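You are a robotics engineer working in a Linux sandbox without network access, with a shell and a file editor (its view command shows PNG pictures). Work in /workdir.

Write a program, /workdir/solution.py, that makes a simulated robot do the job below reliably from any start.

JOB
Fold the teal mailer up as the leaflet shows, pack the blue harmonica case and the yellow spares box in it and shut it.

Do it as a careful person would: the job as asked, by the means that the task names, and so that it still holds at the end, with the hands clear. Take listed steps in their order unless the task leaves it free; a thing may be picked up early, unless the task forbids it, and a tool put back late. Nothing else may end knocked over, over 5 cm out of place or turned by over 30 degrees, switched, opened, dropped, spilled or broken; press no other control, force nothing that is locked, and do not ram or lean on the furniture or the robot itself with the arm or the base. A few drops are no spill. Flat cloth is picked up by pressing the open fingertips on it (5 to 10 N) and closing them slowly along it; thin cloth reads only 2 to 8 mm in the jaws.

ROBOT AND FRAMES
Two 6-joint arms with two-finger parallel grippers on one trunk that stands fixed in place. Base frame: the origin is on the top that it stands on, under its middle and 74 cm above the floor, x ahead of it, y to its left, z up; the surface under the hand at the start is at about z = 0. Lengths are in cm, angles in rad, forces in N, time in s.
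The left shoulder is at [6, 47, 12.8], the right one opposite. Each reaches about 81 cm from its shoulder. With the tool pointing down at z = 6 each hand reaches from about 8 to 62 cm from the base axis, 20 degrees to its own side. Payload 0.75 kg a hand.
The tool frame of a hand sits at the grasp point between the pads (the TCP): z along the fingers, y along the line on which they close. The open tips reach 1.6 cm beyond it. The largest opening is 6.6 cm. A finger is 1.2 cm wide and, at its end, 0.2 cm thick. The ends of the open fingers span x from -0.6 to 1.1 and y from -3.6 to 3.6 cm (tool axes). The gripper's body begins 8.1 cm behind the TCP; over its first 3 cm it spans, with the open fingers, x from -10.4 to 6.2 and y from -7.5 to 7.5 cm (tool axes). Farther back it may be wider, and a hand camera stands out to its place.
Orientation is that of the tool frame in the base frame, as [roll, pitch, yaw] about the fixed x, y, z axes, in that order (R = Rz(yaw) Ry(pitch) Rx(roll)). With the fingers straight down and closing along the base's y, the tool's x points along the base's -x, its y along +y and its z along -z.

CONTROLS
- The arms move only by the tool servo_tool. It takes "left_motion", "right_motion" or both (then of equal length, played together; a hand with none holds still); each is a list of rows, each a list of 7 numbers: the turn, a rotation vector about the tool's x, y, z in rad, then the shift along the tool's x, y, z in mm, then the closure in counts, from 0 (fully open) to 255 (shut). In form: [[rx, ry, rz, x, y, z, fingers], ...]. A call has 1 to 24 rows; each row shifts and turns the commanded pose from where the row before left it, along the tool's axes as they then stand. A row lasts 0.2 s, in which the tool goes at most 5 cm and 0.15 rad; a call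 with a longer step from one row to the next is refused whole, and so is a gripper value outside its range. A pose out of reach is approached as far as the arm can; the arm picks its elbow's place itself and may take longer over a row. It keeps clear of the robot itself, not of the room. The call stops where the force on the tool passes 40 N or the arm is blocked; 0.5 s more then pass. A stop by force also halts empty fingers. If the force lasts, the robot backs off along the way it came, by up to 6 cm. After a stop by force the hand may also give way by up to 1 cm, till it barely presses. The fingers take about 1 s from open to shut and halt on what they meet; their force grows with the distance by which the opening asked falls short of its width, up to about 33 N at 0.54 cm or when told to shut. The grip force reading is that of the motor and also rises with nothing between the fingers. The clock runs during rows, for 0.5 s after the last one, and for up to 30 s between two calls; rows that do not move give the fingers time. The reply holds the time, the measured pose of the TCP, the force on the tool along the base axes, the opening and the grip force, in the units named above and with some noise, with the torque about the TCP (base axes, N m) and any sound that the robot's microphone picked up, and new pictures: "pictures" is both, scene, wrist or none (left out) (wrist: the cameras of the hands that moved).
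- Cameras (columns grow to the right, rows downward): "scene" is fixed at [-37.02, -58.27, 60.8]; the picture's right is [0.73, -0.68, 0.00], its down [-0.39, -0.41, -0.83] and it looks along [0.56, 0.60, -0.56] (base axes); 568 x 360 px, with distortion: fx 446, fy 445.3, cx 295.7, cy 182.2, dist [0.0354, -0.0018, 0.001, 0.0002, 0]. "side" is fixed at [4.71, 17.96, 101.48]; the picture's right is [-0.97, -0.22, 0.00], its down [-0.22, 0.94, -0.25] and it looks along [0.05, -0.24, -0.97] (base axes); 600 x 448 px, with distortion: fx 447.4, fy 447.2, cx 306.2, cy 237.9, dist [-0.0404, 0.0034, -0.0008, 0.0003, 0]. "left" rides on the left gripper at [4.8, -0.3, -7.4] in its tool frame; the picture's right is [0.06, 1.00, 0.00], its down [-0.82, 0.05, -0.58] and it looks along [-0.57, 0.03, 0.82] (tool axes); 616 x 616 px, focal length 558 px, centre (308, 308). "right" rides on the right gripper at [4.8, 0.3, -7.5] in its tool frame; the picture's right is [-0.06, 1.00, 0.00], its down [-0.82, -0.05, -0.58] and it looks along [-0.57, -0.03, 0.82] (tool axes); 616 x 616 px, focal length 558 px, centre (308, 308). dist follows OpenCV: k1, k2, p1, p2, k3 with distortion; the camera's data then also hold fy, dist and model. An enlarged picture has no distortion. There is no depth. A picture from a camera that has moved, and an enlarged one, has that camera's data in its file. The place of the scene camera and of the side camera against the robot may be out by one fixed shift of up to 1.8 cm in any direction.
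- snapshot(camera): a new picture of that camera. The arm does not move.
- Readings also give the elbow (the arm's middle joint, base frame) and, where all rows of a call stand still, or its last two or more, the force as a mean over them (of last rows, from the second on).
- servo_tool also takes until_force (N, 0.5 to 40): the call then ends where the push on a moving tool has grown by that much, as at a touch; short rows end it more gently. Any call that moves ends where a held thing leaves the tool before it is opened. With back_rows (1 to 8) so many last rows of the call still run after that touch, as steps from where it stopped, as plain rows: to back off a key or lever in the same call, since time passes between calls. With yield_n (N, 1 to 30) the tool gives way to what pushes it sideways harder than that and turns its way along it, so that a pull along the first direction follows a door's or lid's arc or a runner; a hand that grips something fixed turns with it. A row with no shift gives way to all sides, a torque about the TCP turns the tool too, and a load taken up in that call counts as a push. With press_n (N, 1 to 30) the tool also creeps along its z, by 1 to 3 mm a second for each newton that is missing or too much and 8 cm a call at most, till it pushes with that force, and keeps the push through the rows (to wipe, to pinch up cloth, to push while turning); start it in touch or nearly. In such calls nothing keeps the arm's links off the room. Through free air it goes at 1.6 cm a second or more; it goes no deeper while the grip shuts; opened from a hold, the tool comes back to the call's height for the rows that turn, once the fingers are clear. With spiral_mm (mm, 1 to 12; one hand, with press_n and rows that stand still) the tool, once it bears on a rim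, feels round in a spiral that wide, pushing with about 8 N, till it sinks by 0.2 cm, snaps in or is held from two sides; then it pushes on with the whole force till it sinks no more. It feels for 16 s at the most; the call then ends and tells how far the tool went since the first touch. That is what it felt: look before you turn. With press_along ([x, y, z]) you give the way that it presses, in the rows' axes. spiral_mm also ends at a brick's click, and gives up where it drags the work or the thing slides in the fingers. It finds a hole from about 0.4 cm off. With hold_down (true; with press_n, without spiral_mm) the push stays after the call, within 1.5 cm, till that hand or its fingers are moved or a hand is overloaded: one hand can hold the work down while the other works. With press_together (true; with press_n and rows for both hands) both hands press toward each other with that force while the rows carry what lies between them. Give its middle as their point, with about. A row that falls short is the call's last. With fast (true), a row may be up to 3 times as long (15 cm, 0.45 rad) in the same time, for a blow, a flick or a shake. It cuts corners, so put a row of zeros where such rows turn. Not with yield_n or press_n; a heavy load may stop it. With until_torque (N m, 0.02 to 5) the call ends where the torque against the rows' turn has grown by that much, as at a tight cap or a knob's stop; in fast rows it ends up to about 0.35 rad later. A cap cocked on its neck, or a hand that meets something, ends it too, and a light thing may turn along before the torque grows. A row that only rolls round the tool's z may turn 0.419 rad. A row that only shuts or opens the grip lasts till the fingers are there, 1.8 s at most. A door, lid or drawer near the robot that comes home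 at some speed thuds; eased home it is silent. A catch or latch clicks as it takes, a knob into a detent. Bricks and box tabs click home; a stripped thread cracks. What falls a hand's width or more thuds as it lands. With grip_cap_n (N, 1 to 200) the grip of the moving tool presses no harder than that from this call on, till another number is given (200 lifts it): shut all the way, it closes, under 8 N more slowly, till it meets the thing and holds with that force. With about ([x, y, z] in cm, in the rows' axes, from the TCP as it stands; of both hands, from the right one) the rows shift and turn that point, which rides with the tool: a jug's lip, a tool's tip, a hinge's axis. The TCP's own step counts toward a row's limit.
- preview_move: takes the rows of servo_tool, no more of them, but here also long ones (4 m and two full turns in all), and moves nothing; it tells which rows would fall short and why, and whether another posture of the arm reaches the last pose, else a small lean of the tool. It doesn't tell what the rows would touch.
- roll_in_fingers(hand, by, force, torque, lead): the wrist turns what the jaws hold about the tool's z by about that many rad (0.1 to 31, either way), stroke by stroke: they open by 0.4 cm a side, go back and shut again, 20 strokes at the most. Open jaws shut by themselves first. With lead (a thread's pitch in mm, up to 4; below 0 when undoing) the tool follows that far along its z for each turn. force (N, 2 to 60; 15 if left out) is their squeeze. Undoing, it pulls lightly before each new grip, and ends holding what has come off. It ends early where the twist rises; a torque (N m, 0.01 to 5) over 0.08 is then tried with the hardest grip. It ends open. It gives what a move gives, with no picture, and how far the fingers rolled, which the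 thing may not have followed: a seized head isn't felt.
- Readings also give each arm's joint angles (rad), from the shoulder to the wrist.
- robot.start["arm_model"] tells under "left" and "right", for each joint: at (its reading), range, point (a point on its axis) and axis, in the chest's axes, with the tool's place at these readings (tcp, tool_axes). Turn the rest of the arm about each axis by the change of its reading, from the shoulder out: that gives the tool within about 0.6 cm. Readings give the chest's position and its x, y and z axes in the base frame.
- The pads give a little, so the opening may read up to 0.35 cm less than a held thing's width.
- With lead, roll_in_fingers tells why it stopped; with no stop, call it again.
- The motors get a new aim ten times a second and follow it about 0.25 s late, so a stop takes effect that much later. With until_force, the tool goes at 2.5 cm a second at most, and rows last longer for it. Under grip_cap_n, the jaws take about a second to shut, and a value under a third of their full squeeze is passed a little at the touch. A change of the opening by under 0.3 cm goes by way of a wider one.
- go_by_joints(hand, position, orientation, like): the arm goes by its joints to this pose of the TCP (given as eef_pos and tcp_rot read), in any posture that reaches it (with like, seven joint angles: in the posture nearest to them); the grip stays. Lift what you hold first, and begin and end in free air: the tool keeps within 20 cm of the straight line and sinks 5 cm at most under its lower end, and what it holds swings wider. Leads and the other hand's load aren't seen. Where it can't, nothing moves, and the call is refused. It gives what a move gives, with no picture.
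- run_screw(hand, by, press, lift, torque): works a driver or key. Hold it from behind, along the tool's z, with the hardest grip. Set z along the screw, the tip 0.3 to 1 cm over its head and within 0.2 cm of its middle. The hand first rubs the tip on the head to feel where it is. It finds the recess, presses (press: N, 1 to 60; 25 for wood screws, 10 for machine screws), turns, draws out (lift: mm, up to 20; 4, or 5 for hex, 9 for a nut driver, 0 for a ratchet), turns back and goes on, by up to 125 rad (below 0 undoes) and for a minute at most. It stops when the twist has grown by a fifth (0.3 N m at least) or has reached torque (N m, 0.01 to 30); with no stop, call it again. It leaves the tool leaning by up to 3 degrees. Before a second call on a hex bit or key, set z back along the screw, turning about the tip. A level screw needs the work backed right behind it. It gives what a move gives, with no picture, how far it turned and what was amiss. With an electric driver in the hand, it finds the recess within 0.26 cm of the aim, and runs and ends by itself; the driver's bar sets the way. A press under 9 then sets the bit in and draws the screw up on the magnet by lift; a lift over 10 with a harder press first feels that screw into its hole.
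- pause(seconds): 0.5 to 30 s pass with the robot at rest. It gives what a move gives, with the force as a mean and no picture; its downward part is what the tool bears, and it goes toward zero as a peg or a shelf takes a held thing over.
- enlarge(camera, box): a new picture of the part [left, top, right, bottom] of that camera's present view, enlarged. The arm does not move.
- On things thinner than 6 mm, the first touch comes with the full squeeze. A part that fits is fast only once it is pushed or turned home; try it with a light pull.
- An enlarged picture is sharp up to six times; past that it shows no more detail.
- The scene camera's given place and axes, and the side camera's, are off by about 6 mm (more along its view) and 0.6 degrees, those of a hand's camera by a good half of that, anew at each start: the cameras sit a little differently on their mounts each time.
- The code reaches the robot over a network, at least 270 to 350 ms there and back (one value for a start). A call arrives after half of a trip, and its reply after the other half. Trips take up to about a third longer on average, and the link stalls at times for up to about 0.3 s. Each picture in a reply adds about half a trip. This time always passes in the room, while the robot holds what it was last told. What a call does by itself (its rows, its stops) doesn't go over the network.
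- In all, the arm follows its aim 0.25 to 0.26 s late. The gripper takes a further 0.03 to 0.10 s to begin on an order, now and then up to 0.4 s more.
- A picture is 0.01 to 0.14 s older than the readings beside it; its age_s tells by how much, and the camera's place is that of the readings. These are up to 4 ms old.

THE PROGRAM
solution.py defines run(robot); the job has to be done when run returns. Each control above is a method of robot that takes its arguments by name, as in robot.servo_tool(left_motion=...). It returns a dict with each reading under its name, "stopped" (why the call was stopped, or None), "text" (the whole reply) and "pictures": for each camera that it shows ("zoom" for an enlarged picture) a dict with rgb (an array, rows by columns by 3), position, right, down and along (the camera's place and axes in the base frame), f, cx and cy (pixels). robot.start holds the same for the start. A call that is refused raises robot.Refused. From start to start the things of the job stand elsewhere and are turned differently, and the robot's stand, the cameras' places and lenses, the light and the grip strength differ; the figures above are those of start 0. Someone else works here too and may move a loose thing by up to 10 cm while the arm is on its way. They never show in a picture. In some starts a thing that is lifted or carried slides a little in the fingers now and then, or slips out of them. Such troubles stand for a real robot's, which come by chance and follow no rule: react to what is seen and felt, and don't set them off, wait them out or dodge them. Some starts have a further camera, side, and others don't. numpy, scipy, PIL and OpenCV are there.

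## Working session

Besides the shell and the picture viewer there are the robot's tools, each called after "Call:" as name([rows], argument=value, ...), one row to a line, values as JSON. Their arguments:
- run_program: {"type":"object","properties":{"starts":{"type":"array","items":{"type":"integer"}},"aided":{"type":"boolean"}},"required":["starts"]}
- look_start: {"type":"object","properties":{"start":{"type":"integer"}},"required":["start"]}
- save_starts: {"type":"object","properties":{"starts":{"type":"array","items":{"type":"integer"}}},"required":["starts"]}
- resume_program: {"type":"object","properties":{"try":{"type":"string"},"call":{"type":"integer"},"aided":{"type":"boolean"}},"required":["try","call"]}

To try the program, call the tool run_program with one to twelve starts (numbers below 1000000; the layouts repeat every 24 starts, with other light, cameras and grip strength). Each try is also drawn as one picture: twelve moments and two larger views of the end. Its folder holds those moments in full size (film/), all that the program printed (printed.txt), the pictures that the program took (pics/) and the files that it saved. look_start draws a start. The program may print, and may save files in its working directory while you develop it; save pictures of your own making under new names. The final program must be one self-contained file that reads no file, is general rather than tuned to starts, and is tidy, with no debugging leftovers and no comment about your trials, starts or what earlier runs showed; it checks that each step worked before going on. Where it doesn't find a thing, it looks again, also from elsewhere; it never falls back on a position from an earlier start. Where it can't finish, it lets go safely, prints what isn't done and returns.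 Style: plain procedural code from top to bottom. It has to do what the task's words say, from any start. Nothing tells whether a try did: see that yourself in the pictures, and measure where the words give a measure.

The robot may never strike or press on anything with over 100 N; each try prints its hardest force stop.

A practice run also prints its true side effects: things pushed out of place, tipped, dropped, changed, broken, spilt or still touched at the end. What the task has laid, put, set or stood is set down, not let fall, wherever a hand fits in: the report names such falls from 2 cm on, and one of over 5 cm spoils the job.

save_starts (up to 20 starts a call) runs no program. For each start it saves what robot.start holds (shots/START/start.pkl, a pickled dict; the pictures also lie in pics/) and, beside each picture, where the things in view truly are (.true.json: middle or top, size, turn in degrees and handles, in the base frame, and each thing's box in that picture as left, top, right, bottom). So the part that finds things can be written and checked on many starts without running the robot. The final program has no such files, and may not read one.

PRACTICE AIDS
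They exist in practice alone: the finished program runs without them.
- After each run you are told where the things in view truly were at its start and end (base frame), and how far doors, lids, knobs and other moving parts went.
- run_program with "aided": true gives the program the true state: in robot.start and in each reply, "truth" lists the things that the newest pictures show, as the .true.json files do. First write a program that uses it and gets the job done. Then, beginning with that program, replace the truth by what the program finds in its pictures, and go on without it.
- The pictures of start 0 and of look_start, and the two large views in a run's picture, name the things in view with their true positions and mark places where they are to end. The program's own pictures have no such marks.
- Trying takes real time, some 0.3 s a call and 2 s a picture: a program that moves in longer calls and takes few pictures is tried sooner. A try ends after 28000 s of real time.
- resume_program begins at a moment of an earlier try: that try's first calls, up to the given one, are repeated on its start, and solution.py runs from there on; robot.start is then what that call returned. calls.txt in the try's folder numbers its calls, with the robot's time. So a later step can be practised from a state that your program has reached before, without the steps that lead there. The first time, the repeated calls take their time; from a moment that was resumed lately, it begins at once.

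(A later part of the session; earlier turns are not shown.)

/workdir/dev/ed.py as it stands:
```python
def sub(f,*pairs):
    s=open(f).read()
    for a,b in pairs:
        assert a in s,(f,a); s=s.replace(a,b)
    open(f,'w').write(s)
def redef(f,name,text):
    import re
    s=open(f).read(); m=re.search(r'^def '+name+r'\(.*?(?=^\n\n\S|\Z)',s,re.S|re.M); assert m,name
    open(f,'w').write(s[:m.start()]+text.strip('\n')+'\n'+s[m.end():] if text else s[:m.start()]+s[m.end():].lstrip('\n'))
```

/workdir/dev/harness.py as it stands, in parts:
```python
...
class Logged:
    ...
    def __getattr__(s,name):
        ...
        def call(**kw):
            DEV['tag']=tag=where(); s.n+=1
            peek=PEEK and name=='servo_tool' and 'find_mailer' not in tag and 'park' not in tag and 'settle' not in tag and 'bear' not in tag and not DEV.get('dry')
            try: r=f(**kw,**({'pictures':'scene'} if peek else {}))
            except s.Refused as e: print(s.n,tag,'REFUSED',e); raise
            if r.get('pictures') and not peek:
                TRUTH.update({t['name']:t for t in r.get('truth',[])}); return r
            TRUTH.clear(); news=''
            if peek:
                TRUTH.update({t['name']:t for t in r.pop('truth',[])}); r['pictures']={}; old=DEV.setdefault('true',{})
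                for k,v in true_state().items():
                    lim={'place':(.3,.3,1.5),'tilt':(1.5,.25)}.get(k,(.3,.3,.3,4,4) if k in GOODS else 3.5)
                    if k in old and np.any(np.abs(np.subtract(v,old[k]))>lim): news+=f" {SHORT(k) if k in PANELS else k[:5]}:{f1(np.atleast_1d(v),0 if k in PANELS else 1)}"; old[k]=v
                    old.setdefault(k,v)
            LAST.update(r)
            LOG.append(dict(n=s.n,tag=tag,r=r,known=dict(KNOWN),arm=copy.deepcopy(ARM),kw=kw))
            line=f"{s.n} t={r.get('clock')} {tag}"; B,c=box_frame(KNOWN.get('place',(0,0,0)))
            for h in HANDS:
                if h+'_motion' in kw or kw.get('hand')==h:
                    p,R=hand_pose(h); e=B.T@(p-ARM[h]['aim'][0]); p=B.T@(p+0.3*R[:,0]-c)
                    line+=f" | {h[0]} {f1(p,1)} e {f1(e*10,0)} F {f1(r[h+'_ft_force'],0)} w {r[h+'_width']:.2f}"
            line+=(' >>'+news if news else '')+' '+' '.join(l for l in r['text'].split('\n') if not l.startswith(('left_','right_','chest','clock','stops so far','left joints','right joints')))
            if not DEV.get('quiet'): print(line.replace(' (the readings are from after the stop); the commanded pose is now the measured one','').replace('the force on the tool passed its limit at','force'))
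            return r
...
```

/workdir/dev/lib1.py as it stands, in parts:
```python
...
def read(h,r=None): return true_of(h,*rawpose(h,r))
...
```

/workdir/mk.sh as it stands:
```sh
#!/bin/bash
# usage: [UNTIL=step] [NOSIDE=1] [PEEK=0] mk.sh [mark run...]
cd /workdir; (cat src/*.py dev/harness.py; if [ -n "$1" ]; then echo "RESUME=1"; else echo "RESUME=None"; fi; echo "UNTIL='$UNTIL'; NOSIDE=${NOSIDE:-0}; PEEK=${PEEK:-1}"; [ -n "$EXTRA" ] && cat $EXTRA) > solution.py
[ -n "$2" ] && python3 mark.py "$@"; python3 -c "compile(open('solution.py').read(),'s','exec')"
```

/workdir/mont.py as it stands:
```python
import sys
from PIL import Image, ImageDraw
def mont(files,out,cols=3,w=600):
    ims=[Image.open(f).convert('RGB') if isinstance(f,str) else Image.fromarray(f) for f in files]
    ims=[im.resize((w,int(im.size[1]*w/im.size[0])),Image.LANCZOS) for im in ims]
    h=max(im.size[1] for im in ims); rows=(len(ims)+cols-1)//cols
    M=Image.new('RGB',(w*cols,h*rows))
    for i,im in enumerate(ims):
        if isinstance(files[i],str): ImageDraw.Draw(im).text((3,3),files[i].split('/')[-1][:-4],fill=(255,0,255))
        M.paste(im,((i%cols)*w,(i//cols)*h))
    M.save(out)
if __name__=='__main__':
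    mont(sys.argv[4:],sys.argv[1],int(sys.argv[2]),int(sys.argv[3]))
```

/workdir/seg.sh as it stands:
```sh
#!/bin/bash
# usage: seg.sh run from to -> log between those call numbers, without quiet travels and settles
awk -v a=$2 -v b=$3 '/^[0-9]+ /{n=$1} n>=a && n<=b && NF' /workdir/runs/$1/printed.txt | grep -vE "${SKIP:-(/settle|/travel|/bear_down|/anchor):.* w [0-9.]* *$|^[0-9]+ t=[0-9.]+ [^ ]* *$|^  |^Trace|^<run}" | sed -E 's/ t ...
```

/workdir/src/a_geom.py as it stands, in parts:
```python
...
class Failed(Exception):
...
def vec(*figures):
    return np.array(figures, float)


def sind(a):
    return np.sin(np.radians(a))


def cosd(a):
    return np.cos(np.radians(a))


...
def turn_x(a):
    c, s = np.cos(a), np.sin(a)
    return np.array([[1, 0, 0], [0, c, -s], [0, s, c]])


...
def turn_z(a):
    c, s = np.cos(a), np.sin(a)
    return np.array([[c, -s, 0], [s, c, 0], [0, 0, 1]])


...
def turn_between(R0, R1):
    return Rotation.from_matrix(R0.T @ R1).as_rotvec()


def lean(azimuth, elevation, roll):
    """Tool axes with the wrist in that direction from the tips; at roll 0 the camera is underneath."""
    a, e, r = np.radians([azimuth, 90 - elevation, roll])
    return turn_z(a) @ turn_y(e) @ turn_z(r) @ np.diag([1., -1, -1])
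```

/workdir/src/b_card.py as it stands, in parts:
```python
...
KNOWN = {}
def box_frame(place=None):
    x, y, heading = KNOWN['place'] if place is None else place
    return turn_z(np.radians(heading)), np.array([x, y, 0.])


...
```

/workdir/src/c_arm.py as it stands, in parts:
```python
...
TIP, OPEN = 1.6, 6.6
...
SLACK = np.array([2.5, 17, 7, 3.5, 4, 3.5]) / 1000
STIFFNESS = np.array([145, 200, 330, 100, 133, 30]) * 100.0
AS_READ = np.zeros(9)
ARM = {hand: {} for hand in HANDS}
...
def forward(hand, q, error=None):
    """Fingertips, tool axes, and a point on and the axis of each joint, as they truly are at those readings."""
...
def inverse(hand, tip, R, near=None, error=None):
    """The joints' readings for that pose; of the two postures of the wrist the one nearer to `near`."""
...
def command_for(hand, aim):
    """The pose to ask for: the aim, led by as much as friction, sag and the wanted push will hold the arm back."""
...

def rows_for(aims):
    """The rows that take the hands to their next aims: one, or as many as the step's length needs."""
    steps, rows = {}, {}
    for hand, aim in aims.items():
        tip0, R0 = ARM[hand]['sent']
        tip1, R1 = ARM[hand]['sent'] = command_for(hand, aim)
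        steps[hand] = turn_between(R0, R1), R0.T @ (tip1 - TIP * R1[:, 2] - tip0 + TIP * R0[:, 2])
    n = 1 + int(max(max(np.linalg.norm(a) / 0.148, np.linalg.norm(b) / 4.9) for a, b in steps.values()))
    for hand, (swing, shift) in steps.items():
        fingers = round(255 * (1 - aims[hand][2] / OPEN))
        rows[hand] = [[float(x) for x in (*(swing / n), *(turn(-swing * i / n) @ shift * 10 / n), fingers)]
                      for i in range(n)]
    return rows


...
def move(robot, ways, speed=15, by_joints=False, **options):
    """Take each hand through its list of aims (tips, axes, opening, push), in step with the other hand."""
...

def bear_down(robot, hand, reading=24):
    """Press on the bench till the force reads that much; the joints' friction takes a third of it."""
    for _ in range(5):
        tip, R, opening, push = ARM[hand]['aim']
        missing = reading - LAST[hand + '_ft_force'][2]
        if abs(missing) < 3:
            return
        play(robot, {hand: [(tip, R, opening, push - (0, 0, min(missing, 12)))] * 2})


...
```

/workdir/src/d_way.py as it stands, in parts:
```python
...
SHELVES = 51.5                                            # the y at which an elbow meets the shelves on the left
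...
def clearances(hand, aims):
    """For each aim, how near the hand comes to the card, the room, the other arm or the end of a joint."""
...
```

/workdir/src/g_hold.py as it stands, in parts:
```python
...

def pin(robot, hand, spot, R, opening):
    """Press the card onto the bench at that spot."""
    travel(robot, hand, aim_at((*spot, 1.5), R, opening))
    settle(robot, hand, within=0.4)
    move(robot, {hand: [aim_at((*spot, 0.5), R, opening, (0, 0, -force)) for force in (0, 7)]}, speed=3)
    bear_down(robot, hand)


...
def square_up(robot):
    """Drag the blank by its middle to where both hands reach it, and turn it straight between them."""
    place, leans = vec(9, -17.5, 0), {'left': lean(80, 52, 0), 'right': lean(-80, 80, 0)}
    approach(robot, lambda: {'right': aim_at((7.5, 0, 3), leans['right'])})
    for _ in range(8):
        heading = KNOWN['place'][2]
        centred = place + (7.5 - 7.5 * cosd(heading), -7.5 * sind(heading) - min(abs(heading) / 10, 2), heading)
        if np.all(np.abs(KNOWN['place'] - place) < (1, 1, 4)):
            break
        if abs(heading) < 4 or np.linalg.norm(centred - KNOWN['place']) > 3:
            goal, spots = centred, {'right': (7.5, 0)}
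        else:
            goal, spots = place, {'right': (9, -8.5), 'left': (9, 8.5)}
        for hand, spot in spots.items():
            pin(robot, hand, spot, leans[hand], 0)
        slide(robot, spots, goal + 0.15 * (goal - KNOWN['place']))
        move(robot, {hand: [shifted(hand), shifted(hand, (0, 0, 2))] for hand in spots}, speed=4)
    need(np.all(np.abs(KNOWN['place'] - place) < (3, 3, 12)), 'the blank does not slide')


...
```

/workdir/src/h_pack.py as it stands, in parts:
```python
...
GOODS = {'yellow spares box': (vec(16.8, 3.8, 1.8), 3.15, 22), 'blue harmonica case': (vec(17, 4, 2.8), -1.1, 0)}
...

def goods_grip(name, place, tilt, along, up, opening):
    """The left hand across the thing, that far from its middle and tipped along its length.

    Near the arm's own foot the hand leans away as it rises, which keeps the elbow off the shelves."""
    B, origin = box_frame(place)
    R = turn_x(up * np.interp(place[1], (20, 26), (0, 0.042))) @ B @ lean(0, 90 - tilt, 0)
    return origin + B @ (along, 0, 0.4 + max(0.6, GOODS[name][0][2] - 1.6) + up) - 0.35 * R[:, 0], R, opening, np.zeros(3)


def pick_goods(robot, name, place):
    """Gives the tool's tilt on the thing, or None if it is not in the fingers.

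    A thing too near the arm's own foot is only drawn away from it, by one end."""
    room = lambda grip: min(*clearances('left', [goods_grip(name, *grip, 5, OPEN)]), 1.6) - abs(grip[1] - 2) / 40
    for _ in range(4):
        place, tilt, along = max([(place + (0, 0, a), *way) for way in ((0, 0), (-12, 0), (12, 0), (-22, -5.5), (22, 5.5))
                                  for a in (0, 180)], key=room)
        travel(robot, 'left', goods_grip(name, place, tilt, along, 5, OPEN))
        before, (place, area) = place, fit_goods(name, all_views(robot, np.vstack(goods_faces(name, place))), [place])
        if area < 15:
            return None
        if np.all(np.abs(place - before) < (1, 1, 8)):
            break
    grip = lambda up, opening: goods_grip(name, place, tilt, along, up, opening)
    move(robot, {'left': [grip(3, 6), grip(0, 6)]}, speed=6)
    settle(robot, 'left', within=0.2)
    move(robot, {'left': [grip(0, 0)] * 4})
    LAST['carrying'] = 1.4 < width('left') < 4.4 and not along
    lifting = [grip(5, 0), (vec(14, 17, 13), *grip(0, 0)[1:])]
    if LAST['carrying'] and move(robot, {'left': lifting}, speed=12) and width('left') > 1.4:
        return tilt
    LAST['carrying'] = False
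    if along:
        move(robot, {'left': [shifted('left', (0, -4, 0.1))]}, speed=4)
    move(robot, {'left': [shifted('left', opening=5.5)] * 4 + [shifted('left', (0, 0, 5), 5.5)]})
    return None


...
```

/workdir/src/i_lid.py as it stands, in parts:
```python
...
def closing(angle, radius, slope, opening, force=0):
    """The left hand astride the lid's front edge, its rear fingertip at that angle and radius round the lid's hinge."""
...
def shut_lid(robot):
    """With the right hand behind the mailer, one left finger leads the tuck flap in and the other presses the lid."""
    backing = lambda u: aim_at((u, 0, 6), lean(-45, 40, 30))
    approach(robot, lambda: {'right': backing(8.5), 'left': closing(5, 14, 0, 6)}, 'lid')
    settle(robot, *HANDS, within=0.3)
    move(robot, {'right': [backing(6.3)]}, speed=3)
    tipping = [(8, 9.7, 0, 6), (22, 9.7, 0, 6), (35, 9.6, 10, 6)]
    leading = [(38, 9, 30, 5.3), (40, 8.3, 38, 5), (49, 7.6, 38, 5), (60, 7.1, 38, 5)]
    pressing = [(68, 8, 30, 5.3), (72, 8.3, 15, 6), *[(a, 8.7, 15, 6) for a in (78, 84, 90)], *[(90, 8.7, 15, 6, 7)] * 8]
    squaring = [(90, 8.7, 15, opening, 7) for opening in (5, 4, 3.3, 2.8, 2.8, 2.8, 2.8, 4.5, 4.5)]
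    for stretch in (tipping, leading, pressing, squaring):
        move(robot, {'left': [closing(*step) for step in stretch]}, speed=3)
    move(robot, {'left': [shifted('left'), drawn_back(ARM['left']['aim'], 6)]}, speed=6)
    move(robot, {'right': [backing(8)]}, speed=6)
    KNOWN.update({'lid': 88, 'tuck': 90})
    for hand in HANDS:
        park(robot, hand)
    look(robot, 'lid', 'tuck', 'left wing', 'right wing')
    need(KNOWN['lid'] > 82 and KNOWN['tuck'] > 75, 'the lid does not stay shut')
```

```bash
cd /workdir && cat > /tmp/s.py <<'E'
import pickle,glob,re
exec(''.join(open(f).read() for f in sorted(glob.glob('src/*.py'))))
KNOWN['left arm']=AS_READ
p=pickle.load(open('/tmp/body.pkl','rb'))
def gap(T,R):
    x0,a,s,bx,sb,rb,c1,c2,c3,r,d1,d2,d3,r2=p
    H=T+np.array([(x0,a,-s),(x0,-a,-s),(bx,0,-sb)])@R.T
    return min((np.linalg.norm(H-(c1,c2,c3),axis=1)-(r,r,r+rb)).min(),(np.linalg.norm(H-(d1,d2,d3),axis=1)-(r2,r2,r2+rb)).min())
for along in (0,2,4,6.5):
  for h in (5,185):
    print('along',along,'h',h)
    for cant in (0,10,20,30):
        s=''
        for tilt in (-25,-12,0,12,25,40):
            R=turn_z(np.radians(5))@turn_x(np.radians(cant))@turn_z(np.radians(h-5))@lean(0,90-tilt,0); T=vec(8.4+along*cosd(5),33.5+along*sind(5),1.6)
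            q=inverse('left',T,R); s+=f'  {gap(T,R):5.1f}/{SHELVES-forward("left",q)[2][2,1]:4.1f}'
        print('   ',cant,s)
E
python3 - < /tmp/s.py; python3 - <<'E'
import json,glob
for s in range(24):
    t={}
    for f in glob.glob(f'/workdir/shots/{s}/**/*.true.json',recursive=True):
        j=json.load(open(f)); j=j if isinstance(j,list) else j.get('things',j)
        for e in j: t[e['name']]=e
    print(s,[(t[n]['centre'][:2]) for n in ('yellow spares box','blue harmonica case')],t['yellow spares box']['yaw'],end=' | ' if s%2==0 else '\n')
E
```

```text
along 0 h 5
    0    -3.2/ 0.2   -2.8/-4.3   -2.7/-5.2   -2.8/-2.5   -2.8/ 2.1   -2.6/ 6.8
    10    -2.1/ 3.5   -1.6/ 0.5   -1.6/-0.2   -1.6/ 1.4   -1.6/ 4.6   -1.4/ 8.4
    20    -0.9/ 7.3   -0.4/ 5.2   -0.5/ 4.7   -0.5/ 5.6   -0.6/ 7.7   -0.7/10.5
    30     0.2/11.1    0.7/ 9.7    0.7/ 9.3    0.6/ 9.8    0.4/11.1    0.1/12.8
along 0 h 185
    0    -2.7/ 2.1   -2.7/-2.5   -3.1/-5.2   -3.4/-4.3   -3.7/ 0.2   -3.8/ 6.3
    10    -1.6/ 4.6   -1.6/ 1.4   -1.9/-0.2   -2.3/ 0.5   -2.7/ 3.5   -3.0/ 8.3
    20    -0.5/ 7.7   -0.4/ 5.6   -0.7/ 4.7   -1.1/ 5.2   -1.6/ 7.3   -2.1/10.8
    30     0.7/11.1    0.8/ 9.8    0.4/ 9.3   -0.0/ 9.7   -0.5/11.1   -1.2/13.6
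along 2 h 5
    0    -3.3/-1.1   -2.8/-4.8   -2.8/-4.4   -2.8/-1.1   -2.5/ 3.3   -2.1/ 7.3
    10    -2.1/ 2.7   -1.6/ 0.1   -1.5/ 0.2   -1.3/ 2.2   -1.1/ 5.4   -0.8/ 8.8
    20    -1.0/ 6.8   -0.4/ 5.0   -0.3/ 4.9   -0.3/ 6.1   -0.2/ 8.2   -0.1/10.7
    30    -0.0/10.8    0.8/ 9.6    0.8/ 9.4    0.9/10.1    0.8/11.4    0.7/12.9
along 2 h 185
    0    -2.5/ 3.3   -2.6/-1.1   -2.7/-4.4   -2.9/-4.8   -3.5/-1.1   -3.9/ 5.4
    10    -1.4/ 5.4   -1.6/ 2.2   -1.6/ 0.2   -1.8/ 0.1   -2.5/ 2.7   -3.1/ 7.6
    20    -0.3/ 8.2   -0.4/ 6.1   -0.5/ 4.9   -0.7/ 5.0   -1.4/ 6.8   -2.2/10.3
    30     0.9/11.4    0.8/10.1    0.7/ 9.4    0.4/ 9.6   -0.4/10.8   -1.3/13.3
along 4 h 5
    0    -3.2/-2.1   -2.9/-4.8   -2.8/-3.3   -2.5/ 0.4   -2.1/ 4.3   -1.4/ 7.7
    10    -2.1/ 2.1   -1.4/ 0.1   -1.2/ 0.8   -0.9/ 3.2   -0.6/ 6.2   -0.1/ 9.1
    20    -1.0/ 6.4   -0.2/ 4.9    0.0/ 5.2    0.2/ 6.6    0.5/ 8.7    0.7/10.9
    30     0.0/10.6    1.0/ 9.5    1.2/ 9.6    1.3/10.4    1.4/11.6    1.4/13.0
along 4 h 185
    0    -2.0/ 4.3   -2.3/ 0.4   -2.5/-3.3   -2.6/-4.8   -2.8/-2.1   -3.4/ 4.5
    10    -1.0/ 6.2   -1.3/ 3.2   -1.5/ 0.8   -1.7/ 0.1   -1.8/ 2.1   -2.7/ 7.0
    20     0.1/ 8.7   -0.1/ 6.6   -0.4/ 5.2   -0.6/ 4.9   -0.8/ 6.4   -1.8/ 9.9
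    30     1.3/11.6    1.1/10.4    0.8/ 9.6    0.6/ 9.5    0.2/10.6   -0.9/13.0
along 6.5 h 5
    0    -3.0/-2.9   -2.8/-3.9   -2.5/-1.5   -2.0/ 2.0   -1.3/ 5.3   -0.3/ 8.1
    10    -1.7/ 1.6   -1.4/ 0.6   -0.9/ 1.9   -0.4/ 4.3    0.2/ 7.0    1.0/ 9.5
    20    -0.5/ 6.1    0.1/ 5.1    0.6/ 5.8    1.1/ 7.4    1.5/ 9.3    1.9/11.2
    30     0.5/10.4    1.4/ 9.6    1.9/ 9.9    2.2/10.8    2.5/12.0    2.6/13.1
along 6.5 h 185
    0    -1.0/ 5.3   -1.6/ 2.0   -2.0/-1.5   -2.3/-3.9   -2.5/-2.9   -2.9/ 3.3
    10    -0.1/ 7.0   -0.6/ 4.3   -1.0/ 1.9   -1.3/ 0.6   -1.6/ 1.6   -1.8/ 6.2
    20     1.0/ 9.3    0.5/ 7.4    0.1/ 5.8   -0.3/ 5.1   -0.7/ 6.1   -1.1/ 9.4
    30     2.1/12.0    1.7/10.8    1.3/ 9.9    0.9/ 9.6    0.4/10.4   -0.2/12.7
0 [[15.4, 16.8], [15.1, 24.0]] 2.0 | 1 [[7.9, 17.2], [7.8, 24.4]] 1.0
2 [[18.0, 16.5], [18.2, 23.7]] -1.0 | 3 [[7.0, 17.0], [6.7, 24.2]] 3.0
4 [[5.3, 25.2], [12.3, 27.1]] -75.0 | 5 [[14.0, 17.4], [14.0, 24.6]] 0.0
6 [[7.9, 19.0], [8.1, 26.2]] -1.0 | 7 [[7.3, 16.6], [8.1, 23.8]] -7.0
8 [[6.8, 25.4], [13.8, 27.0]] -78.0 | 9 [[6.0, 28.7], [12.8, 26.3]] -109.0
10 [[1.6, 25.6], [8.7, 24.0]] -103.0 | 11 [[14.9, 25.3], [7.7, 25.2]] 91.0
12 [[13.1, 16.9], [13.0, 24.1]] 1.0 | 13 [[5.1, 24.6], [12.1, 22.8]] -104.0
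14 [[15.0, 17.4], [14.8, 24.6]] 1.0 | 15 [[7.5, 29.2], [7.5, 22.0]] -180.0
16 [[13.1, 17.2], [13.3, 24.4]] -1.0 | 17 [[11.0, 17.0], [10.7, 24.2]] 2.0
18 [[17.6, 22.6], [16.6, 15.4]] 172.0 | 19 [[9.0, 26.3], [8.4, 33.5]] 5.0
20 [[4.6, 24.8], [4.7, 17.6]] -180.0 | 21 [[9.0, 29.5], [8.6, 22.3]] 177.0
22 [[0.1, 24.3], [6.5, 27.7]] -61.0 | 23 [[2.3, 23.9], [9.5, 24.9]] -83.0
```

```bash
cd /workdir && ls shots/19 shots/19/pics; python3 -c "
from mont import mont;import glob
mont([glob.glob(f'shots/{s}/pics/*{c}.png')[0] for c in ('side','scene') for s in (19,21,4)],'v/a.png',3,600)"
```

```text
shots/19:
pics
start.pkl

shots/19/pics:
000_left.json
000_left.png
000_left.true.json
000_right.json
000_right.png
000_right.true.json
000_scene.json
000_scene.png
000_scene.true.json
000_side.json
000_side.png
000_side.true.json
```

View /workdir/v/a.png

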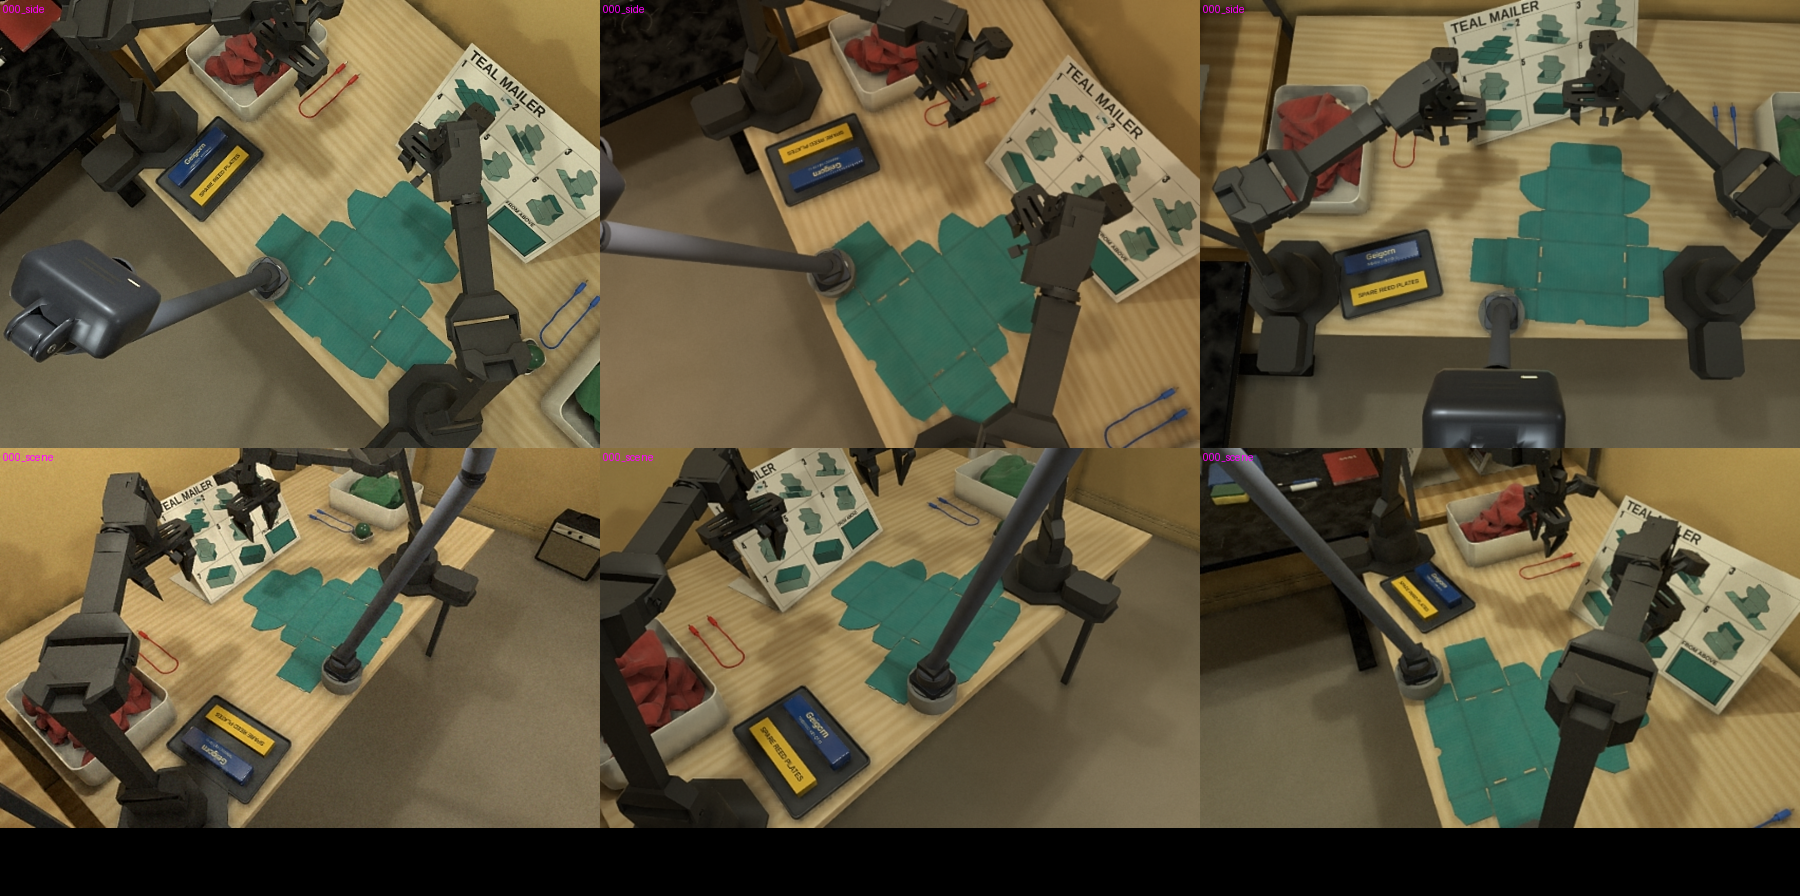

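```bash
cd /workdir && python3 - <<'E'
import json,glob,numpy as np
for s in range(24):
    t={}
    for f in glob.glob(f'/workdir/shots/{s}/**/*.true.json',recursive=True):
        j=json.load(open(f)); j=j if isinstance(j,list) else j.get('things',j)
        for e in j: t[e['name']]=e
    if s in (0,1,2,3,4,5,19): print(s,[(n,e.get('centre'),e.get('size'),e.get('yaw')) for n,e in t.items() if e.get('centre') and e['centre'][1]>35 and e['centre'][1]<56])
E
./seg.sh 051_start40 40 75 | cut -c1-240 | head -30
```

```text
0 []
1 []
2 []
3 []
4 []
5 []
19 [('red t-shirt', [39.7, 43.3, 4.8], None, None)]
SEE24 approach:718 [9.5 -20.0 -25.4] d -0.0 -0.0 0.0 err 0.1 -0.3 -0.4 fit 324 337
45 approach:720 | r 7.6 -0.1 2.8 e 1 -1 -2 F 1 -2 2 w 0.00 
47 pin:813 | r 7.4 -0.2 0.3 e -1 -2 -2 F -0 -0 17 w 0.00 
49 slide:819 | r 7.3 0.3 0.3 e 13 -36 -2 F -1 3 1 w 0.00 >> place:9.5 -19.2 -25.0 stopped in row 3 (right hand): force 40 N
SEE30 slide:821 [9.6 -19.4 -25.5] d -0.2 -3.7 -0.0 err 0.1 -0.2 -0.5 fit 318 326
55 square_up:883 | r 7.4 0.1 2.5 e -0 2 1 F 1 1 -10 w 0.00 
57 pin:813 | r 7.5 -0.1 0.3 e -0 -1 -2 F 2 0 13 w 0.00 
59 slide:819 | r 7.3 0.3 0.3 e 12 -31 -2 F -0 2 3 w 0.00 >> place:9.5 -18.8 -25.0 stopped in row 3 (right hand): force 40 N
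SEE37 slide:821 [9.6 -19.0 -25.5] d -0.2 -3.2 -0.1 err 0.1 -0.2 -0.5 fit 320 332
65 square_up:883 | r 7.4 -0.0 2.6 e -1 0 3 F 1 1 -10 w 0.00 
67 pin:813 | r 9.0 -8.8 0.3 e -0 -3 -2 F -2 1 13 w 0.00 
68 bear_down:336 | r 9.0 -8.8 0.3 e -0 -3 -2 F 1 3 17 w 0.00 right hand out of reach, approached as far as the arm can: row 1 (row 1: the arm would meet the robot's body; short by 0.6 cm and 0.017 rad
71 bear_down:336 | r 8.9 -8.8 0.3 e -0 0 0 F 6 5 17 w 0.00 right hand out of reach, approached as far as the arm can: row 1 (row 1: the arm would meet the robot's body; short by 0.6 cm and 0.017 rad)
74 bear_down:336 | r 8.9 -8.8 0.3 e 0 0 0 F 3 4 10 w 0.00 right hand out of reach, approached as far as the arm can: row 1 (row 1: the arm would meet the robot's body; short by 0.6 cm and 0.017 rad)
```

```bash
cd /workdir && for d in runs/047_* runs/051_*; do echo -n "$(basename $d) "; awk '/=== mark square_up/{exit} /slide:/ && /^[0-9]/' $d/printed.txt | sed -E 's/.*\| r [-0-9. ]*e [-0-9 ]*F ([-0-9 ]*) w [0-9.]*(.*(force 4[0-9]))?.*/(\1 \3)/' | tr '\n' ' '; echo; done; cat > /tmp/s.py <<'E'
import pickle,glob,re
exec(''.join(open(f).read() for f in sorted(glob.glob('src/*.py'))))
KNOWN['right arm']=AS_READ
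np.set_printoptions(precision=1,suppress=True,linewidth=200)
for tip in (vec(16.3,-23.2,.3),vec(10,-20,.3),vec(14,-30,.3),vec(20,-15,.3)):
  for L in ((-105,80,0),(-80,80,0),(-80,90,0),(-80,100,0),(-80,65,0)):
    R=lean(*L); q=inverse('right',tip,R); t,_,P,A=forward('right',q); J=np.vstack([np.cross(A,t-P).T,A.T])
    out=[]
    for a in range(0,360,45):
        d=vec(cosd(a),sind(a),0); dq=inverse('right',tip+.5*d,R)-q
        F=np.linalg.solve(J.T,-SLACK*STIFFNESS*np.clip(dq/.002,-1,1))[:3]+(0,0,13)-7*d; out.append(np.linalg.norm(F))
    print(tip,L,np.array(out))
E
python3 - < /tmp/s.py
```

```text
047_start24 (9 8 -0 ) (10 9 -2 ) 
047_start25 (0 10 5 ) (8 8 2 ) (11 7 6 ) (11 6 4 ) 
047_start27 (-2 -18 20 ) 
047_start28 (-0 3 2 force 40) (6 -12 24 ) 
047_start29 (7 12 4 ) (-12 -11 13 ) (-10 -6 10 ) 
047_start30 (-1 -18 16 ) (-18 -20 26 ) (-13 -8 12 ) 
047_start32 (5 12 3 ) (11 7 4 ) (11 6 3 ) (12 6 6 ) (8 9 -2 ) 
047_start37 (-8 -15 29 force 48) (7 5 2 force 40) (-17 -16 28 ) 
047_start43 (11 9 5 ) 
047_start45 (8 10 -1 ) (10 8 -2 ) (12 6 6 ) (10 7 -0 ) (13 7 6 ) 
047_start46 (-12 -6 16 ) (13 1 9 ) (13 4 7 ) 
047_start47 (-0 -11 6 ) (-18 -18 23 ) (-13 -2 15 ) 
051_start26 (-13 -12 23 ) 
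051_start31 (4 15 4 ) (11 8 2 ) (14 8 5 ) 
051_start33 (8 12 2 ) (7 13 2 ) 
051_start34 (-9 -6 10 ) 
051_start35 (2 -17 19 ) 
051_start39 (-2 -16 18 ) 
051_start40 (-1 3 1 force 40) (-0 2 3 force 40) (-12 -12 15 ) 
051_start42 (5 13 -2 ) (11 8 5 ) (11 8 7 ) (13 8 6 ) 
051_start44 (-11 -9 13 ) (8 8 0 ) (10 7 3 ) (10 7 4 ) (10 6 5 ) 
051_start49 (2 11 1 ) (8 9 -3 ) (12 7 4 ) (11 8 6 ) 
051_start56 (5 13 4 ) (9 7 3 ) (10 8 1 ) (11 7 6 ) (10 10 10 ) 
051_start67 (10 8 -0 ) 
[ 16.3 -23.2   0.3] (-105, 80, 0) [30.4 32.  32.1 31.1 23.9 26.2 26.  23.1]
[ 16.3 -23.2   0.3] (-80, 80, 0) [30.2 31.6 32.1 31.7 24.4 26.4 25.6 22.3]
[ 16.3 -23.2   0.3] (-80, 90, 0) [29.  30.7 30.6 28.9 23.6 26.4 26.4 23.4]
[ 16.3 -23.2   0.3] (-80, 100, 0) [28.9 30.4 30.5 28.6 22.8 26.3 26.5 24.3]
[ 16.3 -23.2   0.3] (-80, 65, 0) [34.4 34.4 34.3 31.5 24.7 25.9 25.4 19.3]
[ 10.  -20.    0.3] (-105, 80, 0) [29.7 31.1 31.4 30.4 21.  25.6 26.5 24.9]
[ 10.  -20.    0.3] (-80, 80, 0) [28.7 31.1 31.2 31.  22.9 25.9 26.4 24. ]
[ 10.  -20.    0.3] (-80, 90, 0) [28.1 30.1 30.7 29.3 21.7 25.9 26.6 25. ]
[ 10.  -20.    0.3] (-80, 100, 0) [25.3 29.9 30.5 29.3 19.7 26.  26.8 25.4]
[ 10.  -20.    0.3] (-80, 65, 0) [35.1 36.7 34.4 33.1 23.7 26.1 26.5 24.8]
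[ 14.  -30.    0.3] (-105, 80, 0) [37.1 39.5 38.9 36.9 26.9 29.1 28.9 26.1]
[ 14.  -30.    0.3] (-80, 80, 0) [34.3 39.  37.7 35.5 26.4 28.5 28.  24.9]
[ 14.  -30.    0.3] (-80, 90, 0) [33.1 35.7 35.5 32.7 24.3 26.6 26.5 23.8]
[ 14.  -30.    0.3] (-80, 100, 0) [32.  32.7 31.8 29.8 22.7 25.7 26.3 24.3]
[ 14.  -30.    0.3] (-80, 65, 0) [40.6 45.9 43.8 20.7 29.8 32.3 30.8 35.1]
[ 20.  -15.    0.3] (-105, 80, 0) [28.5 30.5 30.3 28.3 24.4 26.7 26.7 23.8]
[ 20.  -15.    0.3] (-80, 80, 0) [28.7 30.5 30.1 28.5 24.5 26.8 26.8 22.9]
[ 20.  -15.    0.3] (-80, 90, 0) [28.2 30.4 30.4 28.  25.  27.4 27.4 24.8]
[ 20.  -15.    0.3] (-80, 100, 0) [28.3 30.7 30.8 28.7 25.1 28.  28.2 25.8]
[ 20.  -15.    0.3] (-80, 65, 0) [30.2 30.5 31.  29.3 23.8 26.7 25.1 21.7]
```

```bash
cd /workdir && python3 - <<'E'
exec(open('dev/ed.py').read())
sub('src/c_arm.py',('''def rows_for(aims):
    """The rows that take the hands to their next aims: one, or as many as the step's length needs."""
    steps, rows = {}, {}
    for hand, aim in aims.items():
        tip0, R0 = ARM[hand]['sent']
        tip1, R1 = ARM[hand]['sent'] = command_for(hand, aim)
        steps[hand] = turn_between(R0, R1), R0.T @ (tip1 - TIP * R1[:, 2] - tip0 + TIP * R0[:, 2])
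''','''def step_between(pose0, pose1):
    (tip0, R0), (tip1, R1) = pose0, pose1
    return turn_between(R0, R1), R0.T @ (tip1 - TIP * R1[:, 2] - tip0 + TIP * R0[:, 2])


def in_reach(robot, hand, aims):
    poses = [ARM[hand]['sent']] + [forward(hand, inverse(hand, *aim[:2]), AS_READ)[:2] for aim in aims]
    rows = [[*swing.tolist(), *(10 * shift).tolist(), 0] for swing, shift in map(step_between, poses, poses[1:])]
    return 'fall short' not in robot.preview_move(**{hand + '_motion': rows})['text']


def rows_for(aims):
    """The rows that take the hands to their next aims: one, or as many as the step's length needs."""
    steps, rows = {}, {}
    for hand, aim in aims.items():
        before, ARM[hand]['sent'] = ARM[hand]['sent'], command_for(hand, aim)
        steps[hand] = step_between(before, ARM[hand]['sent'])
'''),("def bear_down(robot, hand, reading=24):","def bear_down(robot, hand, reading):"))
sub('src/g_hold.py',("def pin(robot, hand, spot, R, opening):","def pin(robot, hand, spot, R, opening, reading=24):"),
("    bear_down(robot, hand)\n","    bear_down(robot, hand, reading)\n"),
("pin(robot, hand, spot, leans[hand], 0)","pin(robot, hand, spot, leans[hand], 0, 21)"),("lean(-80, 80, 0)}","lean(-80, 85, 0)}"))
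redef('src/h_pack.py','goods_grip','''
def goods_grip(name, place, tilt, cant, along, up, opening):
    """The left hand across the thing: tipped along its length, canted about it, and that far from its middle.

    Near the arm's own foot the hand also leans away as it rises, which keeps the elbow off the shelves."""
    (B, origin), (_, breadth, height) = box_frame(place), GOODS[name][0]
    R = turn_x(up * np.interp(place[1], (20, 26), (0, 0.042))) @ B @ turn_x(np.radians(cant)) @ lean(0, 90 - tilt, 0)
    z = max(0.6, height - 1.6 - abs(cant) / 50, 0.2 + max(opening, breadth) / 2 * sind(abs(cant)))
    return origin + B @ (along, 0, 0.4 + z + up) - 0.35 * R[:, 0], R, opening, np.zeros(3)


def choose_grip(robot, name, place):
    """The most upright grip that has room and is in reach with a little to spare; by an end only if need be."""
    steep = 7 * GOODS[name][0][2]
    grips = [(place + (0, 0, a), tilt + 2 * along, cant, along) for a in (0, 180) for tilt in (0, -12, 12)
             for along in (0, -6.5, 6.5) for cant in ((0, -steep, steep) if along else (0, -8, 8))]
    gaps = clearances('left', [goods_grip(name, *grip, 5, OPEN) for grip in grips])
    costs = [abs(tilt - 2) / 40 + abs(cant) / 12 + abs(along) / 4 for _, tilt, cant, along in grips] - np.minimum(gaps, 1.6)
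    for place, *way in [grips[k] for k in np.argsort(costs)]:
        if in_reach(robot, 'left', [goods_grip(name, place + (0, 0.5, 0), *way, up, OPEN) for up in (5, 0)]):
            return place, *way
    raise Failed(f'the {name} is out of reach')
''')
sub('src/h_pack.py',("""    room = lambda grip: min(*clearances('left', [goods_grip(name, *grip, 5, OPEN)]), 1.6) - abs(grip[1] - 2) / 40
""",""),("""        place, tilt, along = max([(place + (0, 0, a), *way) for way in ((0, 0), (-12, 0), (12, 0), (-22, -5.5), (22, 5.5))
                                  for a in (0, 180)], key=room)
""","""        place, tilt, cant, along = choose_grip(robot, name, place)
"""),("place, tilt, along, 5, OPEN","place, tilt, cant, along, 5, OPEN"),("place, tilt, along, up, opening)\n","place, tilt, cant, along, up, opening)\n"),
("(0, -4, 0.1)","(0, -4.5, 0.2)"))
sub('src/i_lid.py',("""    for stretch in (tipping, leading, pressing, squaring):
        move(robot, {'left': [closing(*step) for step in stretch]}, speed=3)
""","""    for stretch in (tipping, leading, pressing):
        move(robot, {'left': [closing(*step) for step in stretch]}, speed=3)
    move(robot, {'left': [closing(*step) for step in squaring], 'right': [backing(5.9)]}, speed=3)
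"""))
sub('dev/harness.py',("            if r.get('pictures') and not peek:","            if name=='preview_move': print(s.n,'preview',r['text'][:20]); return r\n            if r.get('pictures') and not peek:"))
E
grep -n "def \|class " dry.py | head -20; ./mk.sh build_right_wall 051_start67
```

```text
5:def grid(x,y,s,d=1.1):
10:def cloud(h,q,w):
21:def panel_gap(P):
29:class Dry:
30:    class Refused(Exception): pass
31:    def __init__(s,n):
34:    def reply(s):
40:    def servo_tool(s,**kw):
42:        def low(k,v,lim,what=''):
70:    def go_by_joints(s,**kw):
72:    def __getattr__(s,name): return lambda **kw:s.reply()
74:def nr(h,aim,f=G['command_for']):
78:def _pf(folds,f=G['panel_frames']):
81:def _aim(*a,f=G['aim_at'],**k):
85:def _look(robot,*f): BOX['folds']={}; LAST['views']=[]; return True
86:def _blank(views): t=TR['teal mailer']; KNOWN['place']=vec(*t['centre'][:2],t['yaw']+90); return True
87:def _goods(name,views,guesses): return guesses[0],50
88:def _search(robot,name):
92:def dry_run(n,only=None):
95:def clear(h,a,fingers=False):
051_start67 292
```

```bash
cd /workdir && W=260 ./seg.sh 051_start42 372 425 | cut -c1-230; grep -l "left the tool" runs/04[67]*/printed.txt runs/051*/printed.txt | while read f; do echo -n "$f: "; grep "left the tool" $f | awk '{printf "%s ", $3}'; echo; done
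```

```text
SEE278 pick_goods:1201 yellow [17.8 22.6 -8.4] area 64 err 0.1 0.0 -0 z 1.3 tilt 0.0 inbox -6.7 25.9 1.3
380 pick_goods:1207 | l -6.7 25.6 1.2 e 1 -2 2 F 0 -3 8 w 5.99 
382 pick_goods:1209 | l -6.8 25.8 0.9 e 0 0 -1 F 2 -4 8 w 3.73 
383 pick_goods:1212 | l -9.8 20.6 12.6 e 4 5 -4 F 1 -5 6 w 0.00 >> yello:17.4 22.2 1.3 172.0 0.0 stopped in row 8 (left hand): the held thing left the tool; the commanded pose is now the measured one
385 pick_goods:1217 | l -9.7 20.8 17.6 e 0 1 0 F -1 1 -9 w 5.54 
SEE286 search_goods:1177 yellow [17.7 22.1 170.2] area 75 err 0.3 -0.1 -2 z 1.3 tilt 0.0 inbox -6.9 25.5 1.3
SEE289 pick_goods:1201 yellow [17.7 22.1 170.2] area 61 err 0.3 -0.1 -2 z 1.3 tilt 0.0 inbox -6.9 25.5 1.3
397 pick_goods:1207 | l -6.7 25.2 1.2 e 1 -1 2 F 0 -3 7 w 5.99 
399 pick_goods:1209 | l -6.8 25.3 0.9 e 0 0 -1 F 0 1 10 w 3.73 
400 pick_goods:1212 | l -10.7 20.2 13.1 e 1 1 1 F 0 1 -10 w 3.73 >> yello:13.3 17.1 13.5 171.0 0.0 
401 stow_goods:1231 | l -5.0 8.1 12.8 e -0 1 -2 F -6 18 -7 w 3.73 >> yello:19.4 5.3 13.2 91.0 1.0 
SEE295 stow_goods:1233 [24.4 -3.2 -0.2] d -0.1 -0.0 -0.1 err 0.1 0.1 -0.2 fit 212 309
406 stow_goods:1234 | l -2.9 0.2 10.5 e -1 2 -5 F -6 24 -7 w 3.73 >> yello:21.4 -2.5 11.0 91.0 1.0 
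408 stow_goods:1237 | l 2.7 0.1 2.7 e -1 1 -4 F 1 -6 4 w 3.73 >> yello:26.9 -2.8 2.8 90.0 22.0 
412 stow_goods:1240 | l 3.0 -0.1 1.7 e -2 -1 1 F -2 -4 11 w 3.73 >> yello:27.2 -2.9 1.8 90.0 22.0 
413 stow_goods:1242 | l 2.9 -0.1 1.5 e -0 -1 -1 F 4 -11 2 w 4.43 >> yello:27.6 -2.9 1.2 90.0 0.0 
414 stow_goods:1243 | l -2.8 0.0 12.6 e 0 0 -4 F -8 29 -8 w 6.59 
SEE305 stow_goods:1244 [24.4 -3.2 -0.1] d 0.0 -0.0 0.1 err 0.1 0.2 -0.1 fit 237 328
SEE306 stow_goods:1246 yellow [27.6 -2.5 89.9] area 38 err -0.0 0.4 -0 z 1.2 tilt 0.0 inbox 3.3 0.5 1.2
SEE308 search_goods:1177 blue h [16.8 15.1 170.2] area 101 err 0.1 0.1 -1 z 1.8 tilt 0.0 inbox -7.6 18.4 1.8
SEE311 pick_goods:1201 blue h [16.7 15.1 171.8] area 68 err 0.0 0.1 1 z 1.8 tilt 0.0 inbox -7.6 18.4 1.8
runs/046_start19/printed.txt: build_right_wall/roll_side:1027 
runs/047_start25/printed.txt: shut_lid:1351 
runs/051_start31/printed.txt: roll_side/roll_over:1071 
runs/051_start34/printed.txt: shut_lid:1380 
runs/051_start35/printed.txt: shut_lid:1380 
runs/051_start42/printed.txt: pick_up_flap/pry:846 pick_up_flap/pry:846 pack_one/pick_goods:1212 
runs/051_start49/printed.txt: shut_lid:1380 
```

Call:
resume_program(try="051_start67", call=292, aided=true)

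```text
start 67: the program ran to its end; ended at 952 s after 224 calls; force stops 0; side effects: none; picture: runs/058_start67/film.png
truly, at the start (base frame, cm): teal mailer middle [11.0, -16.4, 0.2], turned -84.0 degrees; blue harmonica case middle [8.4, 33.5, 1.8], turned 5.0 degrees; teal mailer inside top [11.4, -16.4, 0.3], turned -84.0 degrees; yellow spares box middle [9.0, 26.3, 1.3], turned 5.0 degrees; red patch lead middle [41.2, 24.2, 0.3]; red t-shirt middle [39.7, 43.3, 4.8], its own corners (two of the hem, then the upper outer ends) [[38.9, 52.7, 0.7], [41.7, 42.3, 0.6], [26.8, 51.3, 1.6], [45.7, 50.3, 0.5]], the middle of its top edge [36.5, 32.2, 0.8], 12% lying open; red plug middle [50.9, 26.4, 0.6], turned -90.0 degrees; red plug middle [50.9, 21.9, 0.6], turned -90.0 degrees; teal mailer left lid wing middle [28.1, -2.7, 0.2], turned to 0.0 degrees (shut 90.0, open 0.0); white tub middle [37.5, 42.5, 4.3], turned -90.0 degrees; teal mailer lid middle [29.3, -14.6, 0.2], turned to -0.0 degrees (shut 90.0, open 0.0); teal mailer left back ear middle [18.9, -3.1, 0.2], turned to 0.0 degrees (shut 90.0, open 0.0); teal mailer tuck flap middle [38.1, -13.7, 0.2], turned to -0.0 degrees (shut 90.0, open 0.0); teal mailer back wall middle [20.3, -15.5, 0.2], turned to -0.0 degrees (shut 90.0, open 0.0); teal mailer left outer wall middle [9.6, -2.5, 0.2], turned to -0.0 degrees (shut 90.0, open 0.0); teal mailer right lid wing middle [30.5, -26.5, 0.2], turned to 0.0 degrees (shut 90.0, open 0.0)
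truly, at the end (base frame, cm): teal mailer middle [25.8, -2.1, 0.2], turned -91.0 degrees; blue harmonica case middle [24.4, -2.2, 1.7], turned 88.0 degrees; teal mailer inside top [26.2, -2.1, 0.3], turned -91.0 degrees; yellow spares box middle [28.8, -1.8, 1.2], turned 89.0 degrees; teal mailer left wall top middle [25.9, 7.9, 7.5], turned to 82.0 degrees (shut 90.0, open 0.0); teal mailer left outer wall middle [25.9, 8.2, 3.8], turned to 89.7 degrees (shut 90.0, open 0.0); teal mailer left lid wing middle [26.2, 7.1, 4.5], turned to 89.2 degrees (shut 90.0, open 0.0); teal mailer left inner wall middle [25.9, 7.5, 4.0], turned to 97.4 degrees (shut 90.0, open 0.0); teal mailer left back ear middle [29.0, 7.8, 3.6], turned to 89.5 degrees (shut 90.0, open 0.0); teal mailer left front ear middle [22.8, 7.9, 3.7], turned to 89.5 degrees (shut 90.0, open 0.0); trackball ball middle [29.6, -53.6, 3.1], turned 76.0 degrees; red patch lead middle [41.2, 24.2, 0.3]; teal mailer lid middle [25.9, -2.1, 7.2], turned to 91.9 degrees (shut 90.0, open 0.0); small white dish middle [29.6, -53.6, 1.0], turned -104.0 degrees; teal mailer back wall middle [31.4, -2.2, 3.8], turned to 90.5 degrees (shut 90.0, open 0.0); teal mailer tuck flap middle [20.5, -2.1, 3.7], turned to 87.7 degrees (shut 90.0, open 0.0)
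truly, parts that move: teal mailer left lid wing turns from 90 (shut) to 0 (open) degrees: 0 at the start, -10.1 to 106.8 on the way, 89.2 at the end; teal mailer lid turns from 90 (shut) to 0 (open) degrees: -0 at the start, -1.5 to 94.3 on the way, 91.9 at the end; teal mailer left back ear turns from 90 (shut) to 0 (open) degrees: 0 at the start, -43.7 to 141.5 on the way, 89.5 at the end; teal mailer tuck flap turns from 90 (shut) to 0 (open) degrees: -0 at the start, -0 to 106.8 on the way, 87.7 at the end; teal mailer back wall turns from 90 (shut) to 0 (open) degrees: -0 at the start, -0.1 to 149.7 on the way, 90.5 at the end; teal mailer left outer wall turns from 90 (shut) to 0 (open) degrees: -0 at the start, -0.1 to 90 on the way, 89.7 at the end; teal mailer right lid wing turns from 90 (shut) to 0 (open) degrees: 0 at the start, -1.5 to 106 on the way, 89.2 at the end; teal mailer left inner wall turns from 90 (shut) to 0 (open) degrees: 0 at the start, 0 to 110 on the way, 97.4 at the end
```

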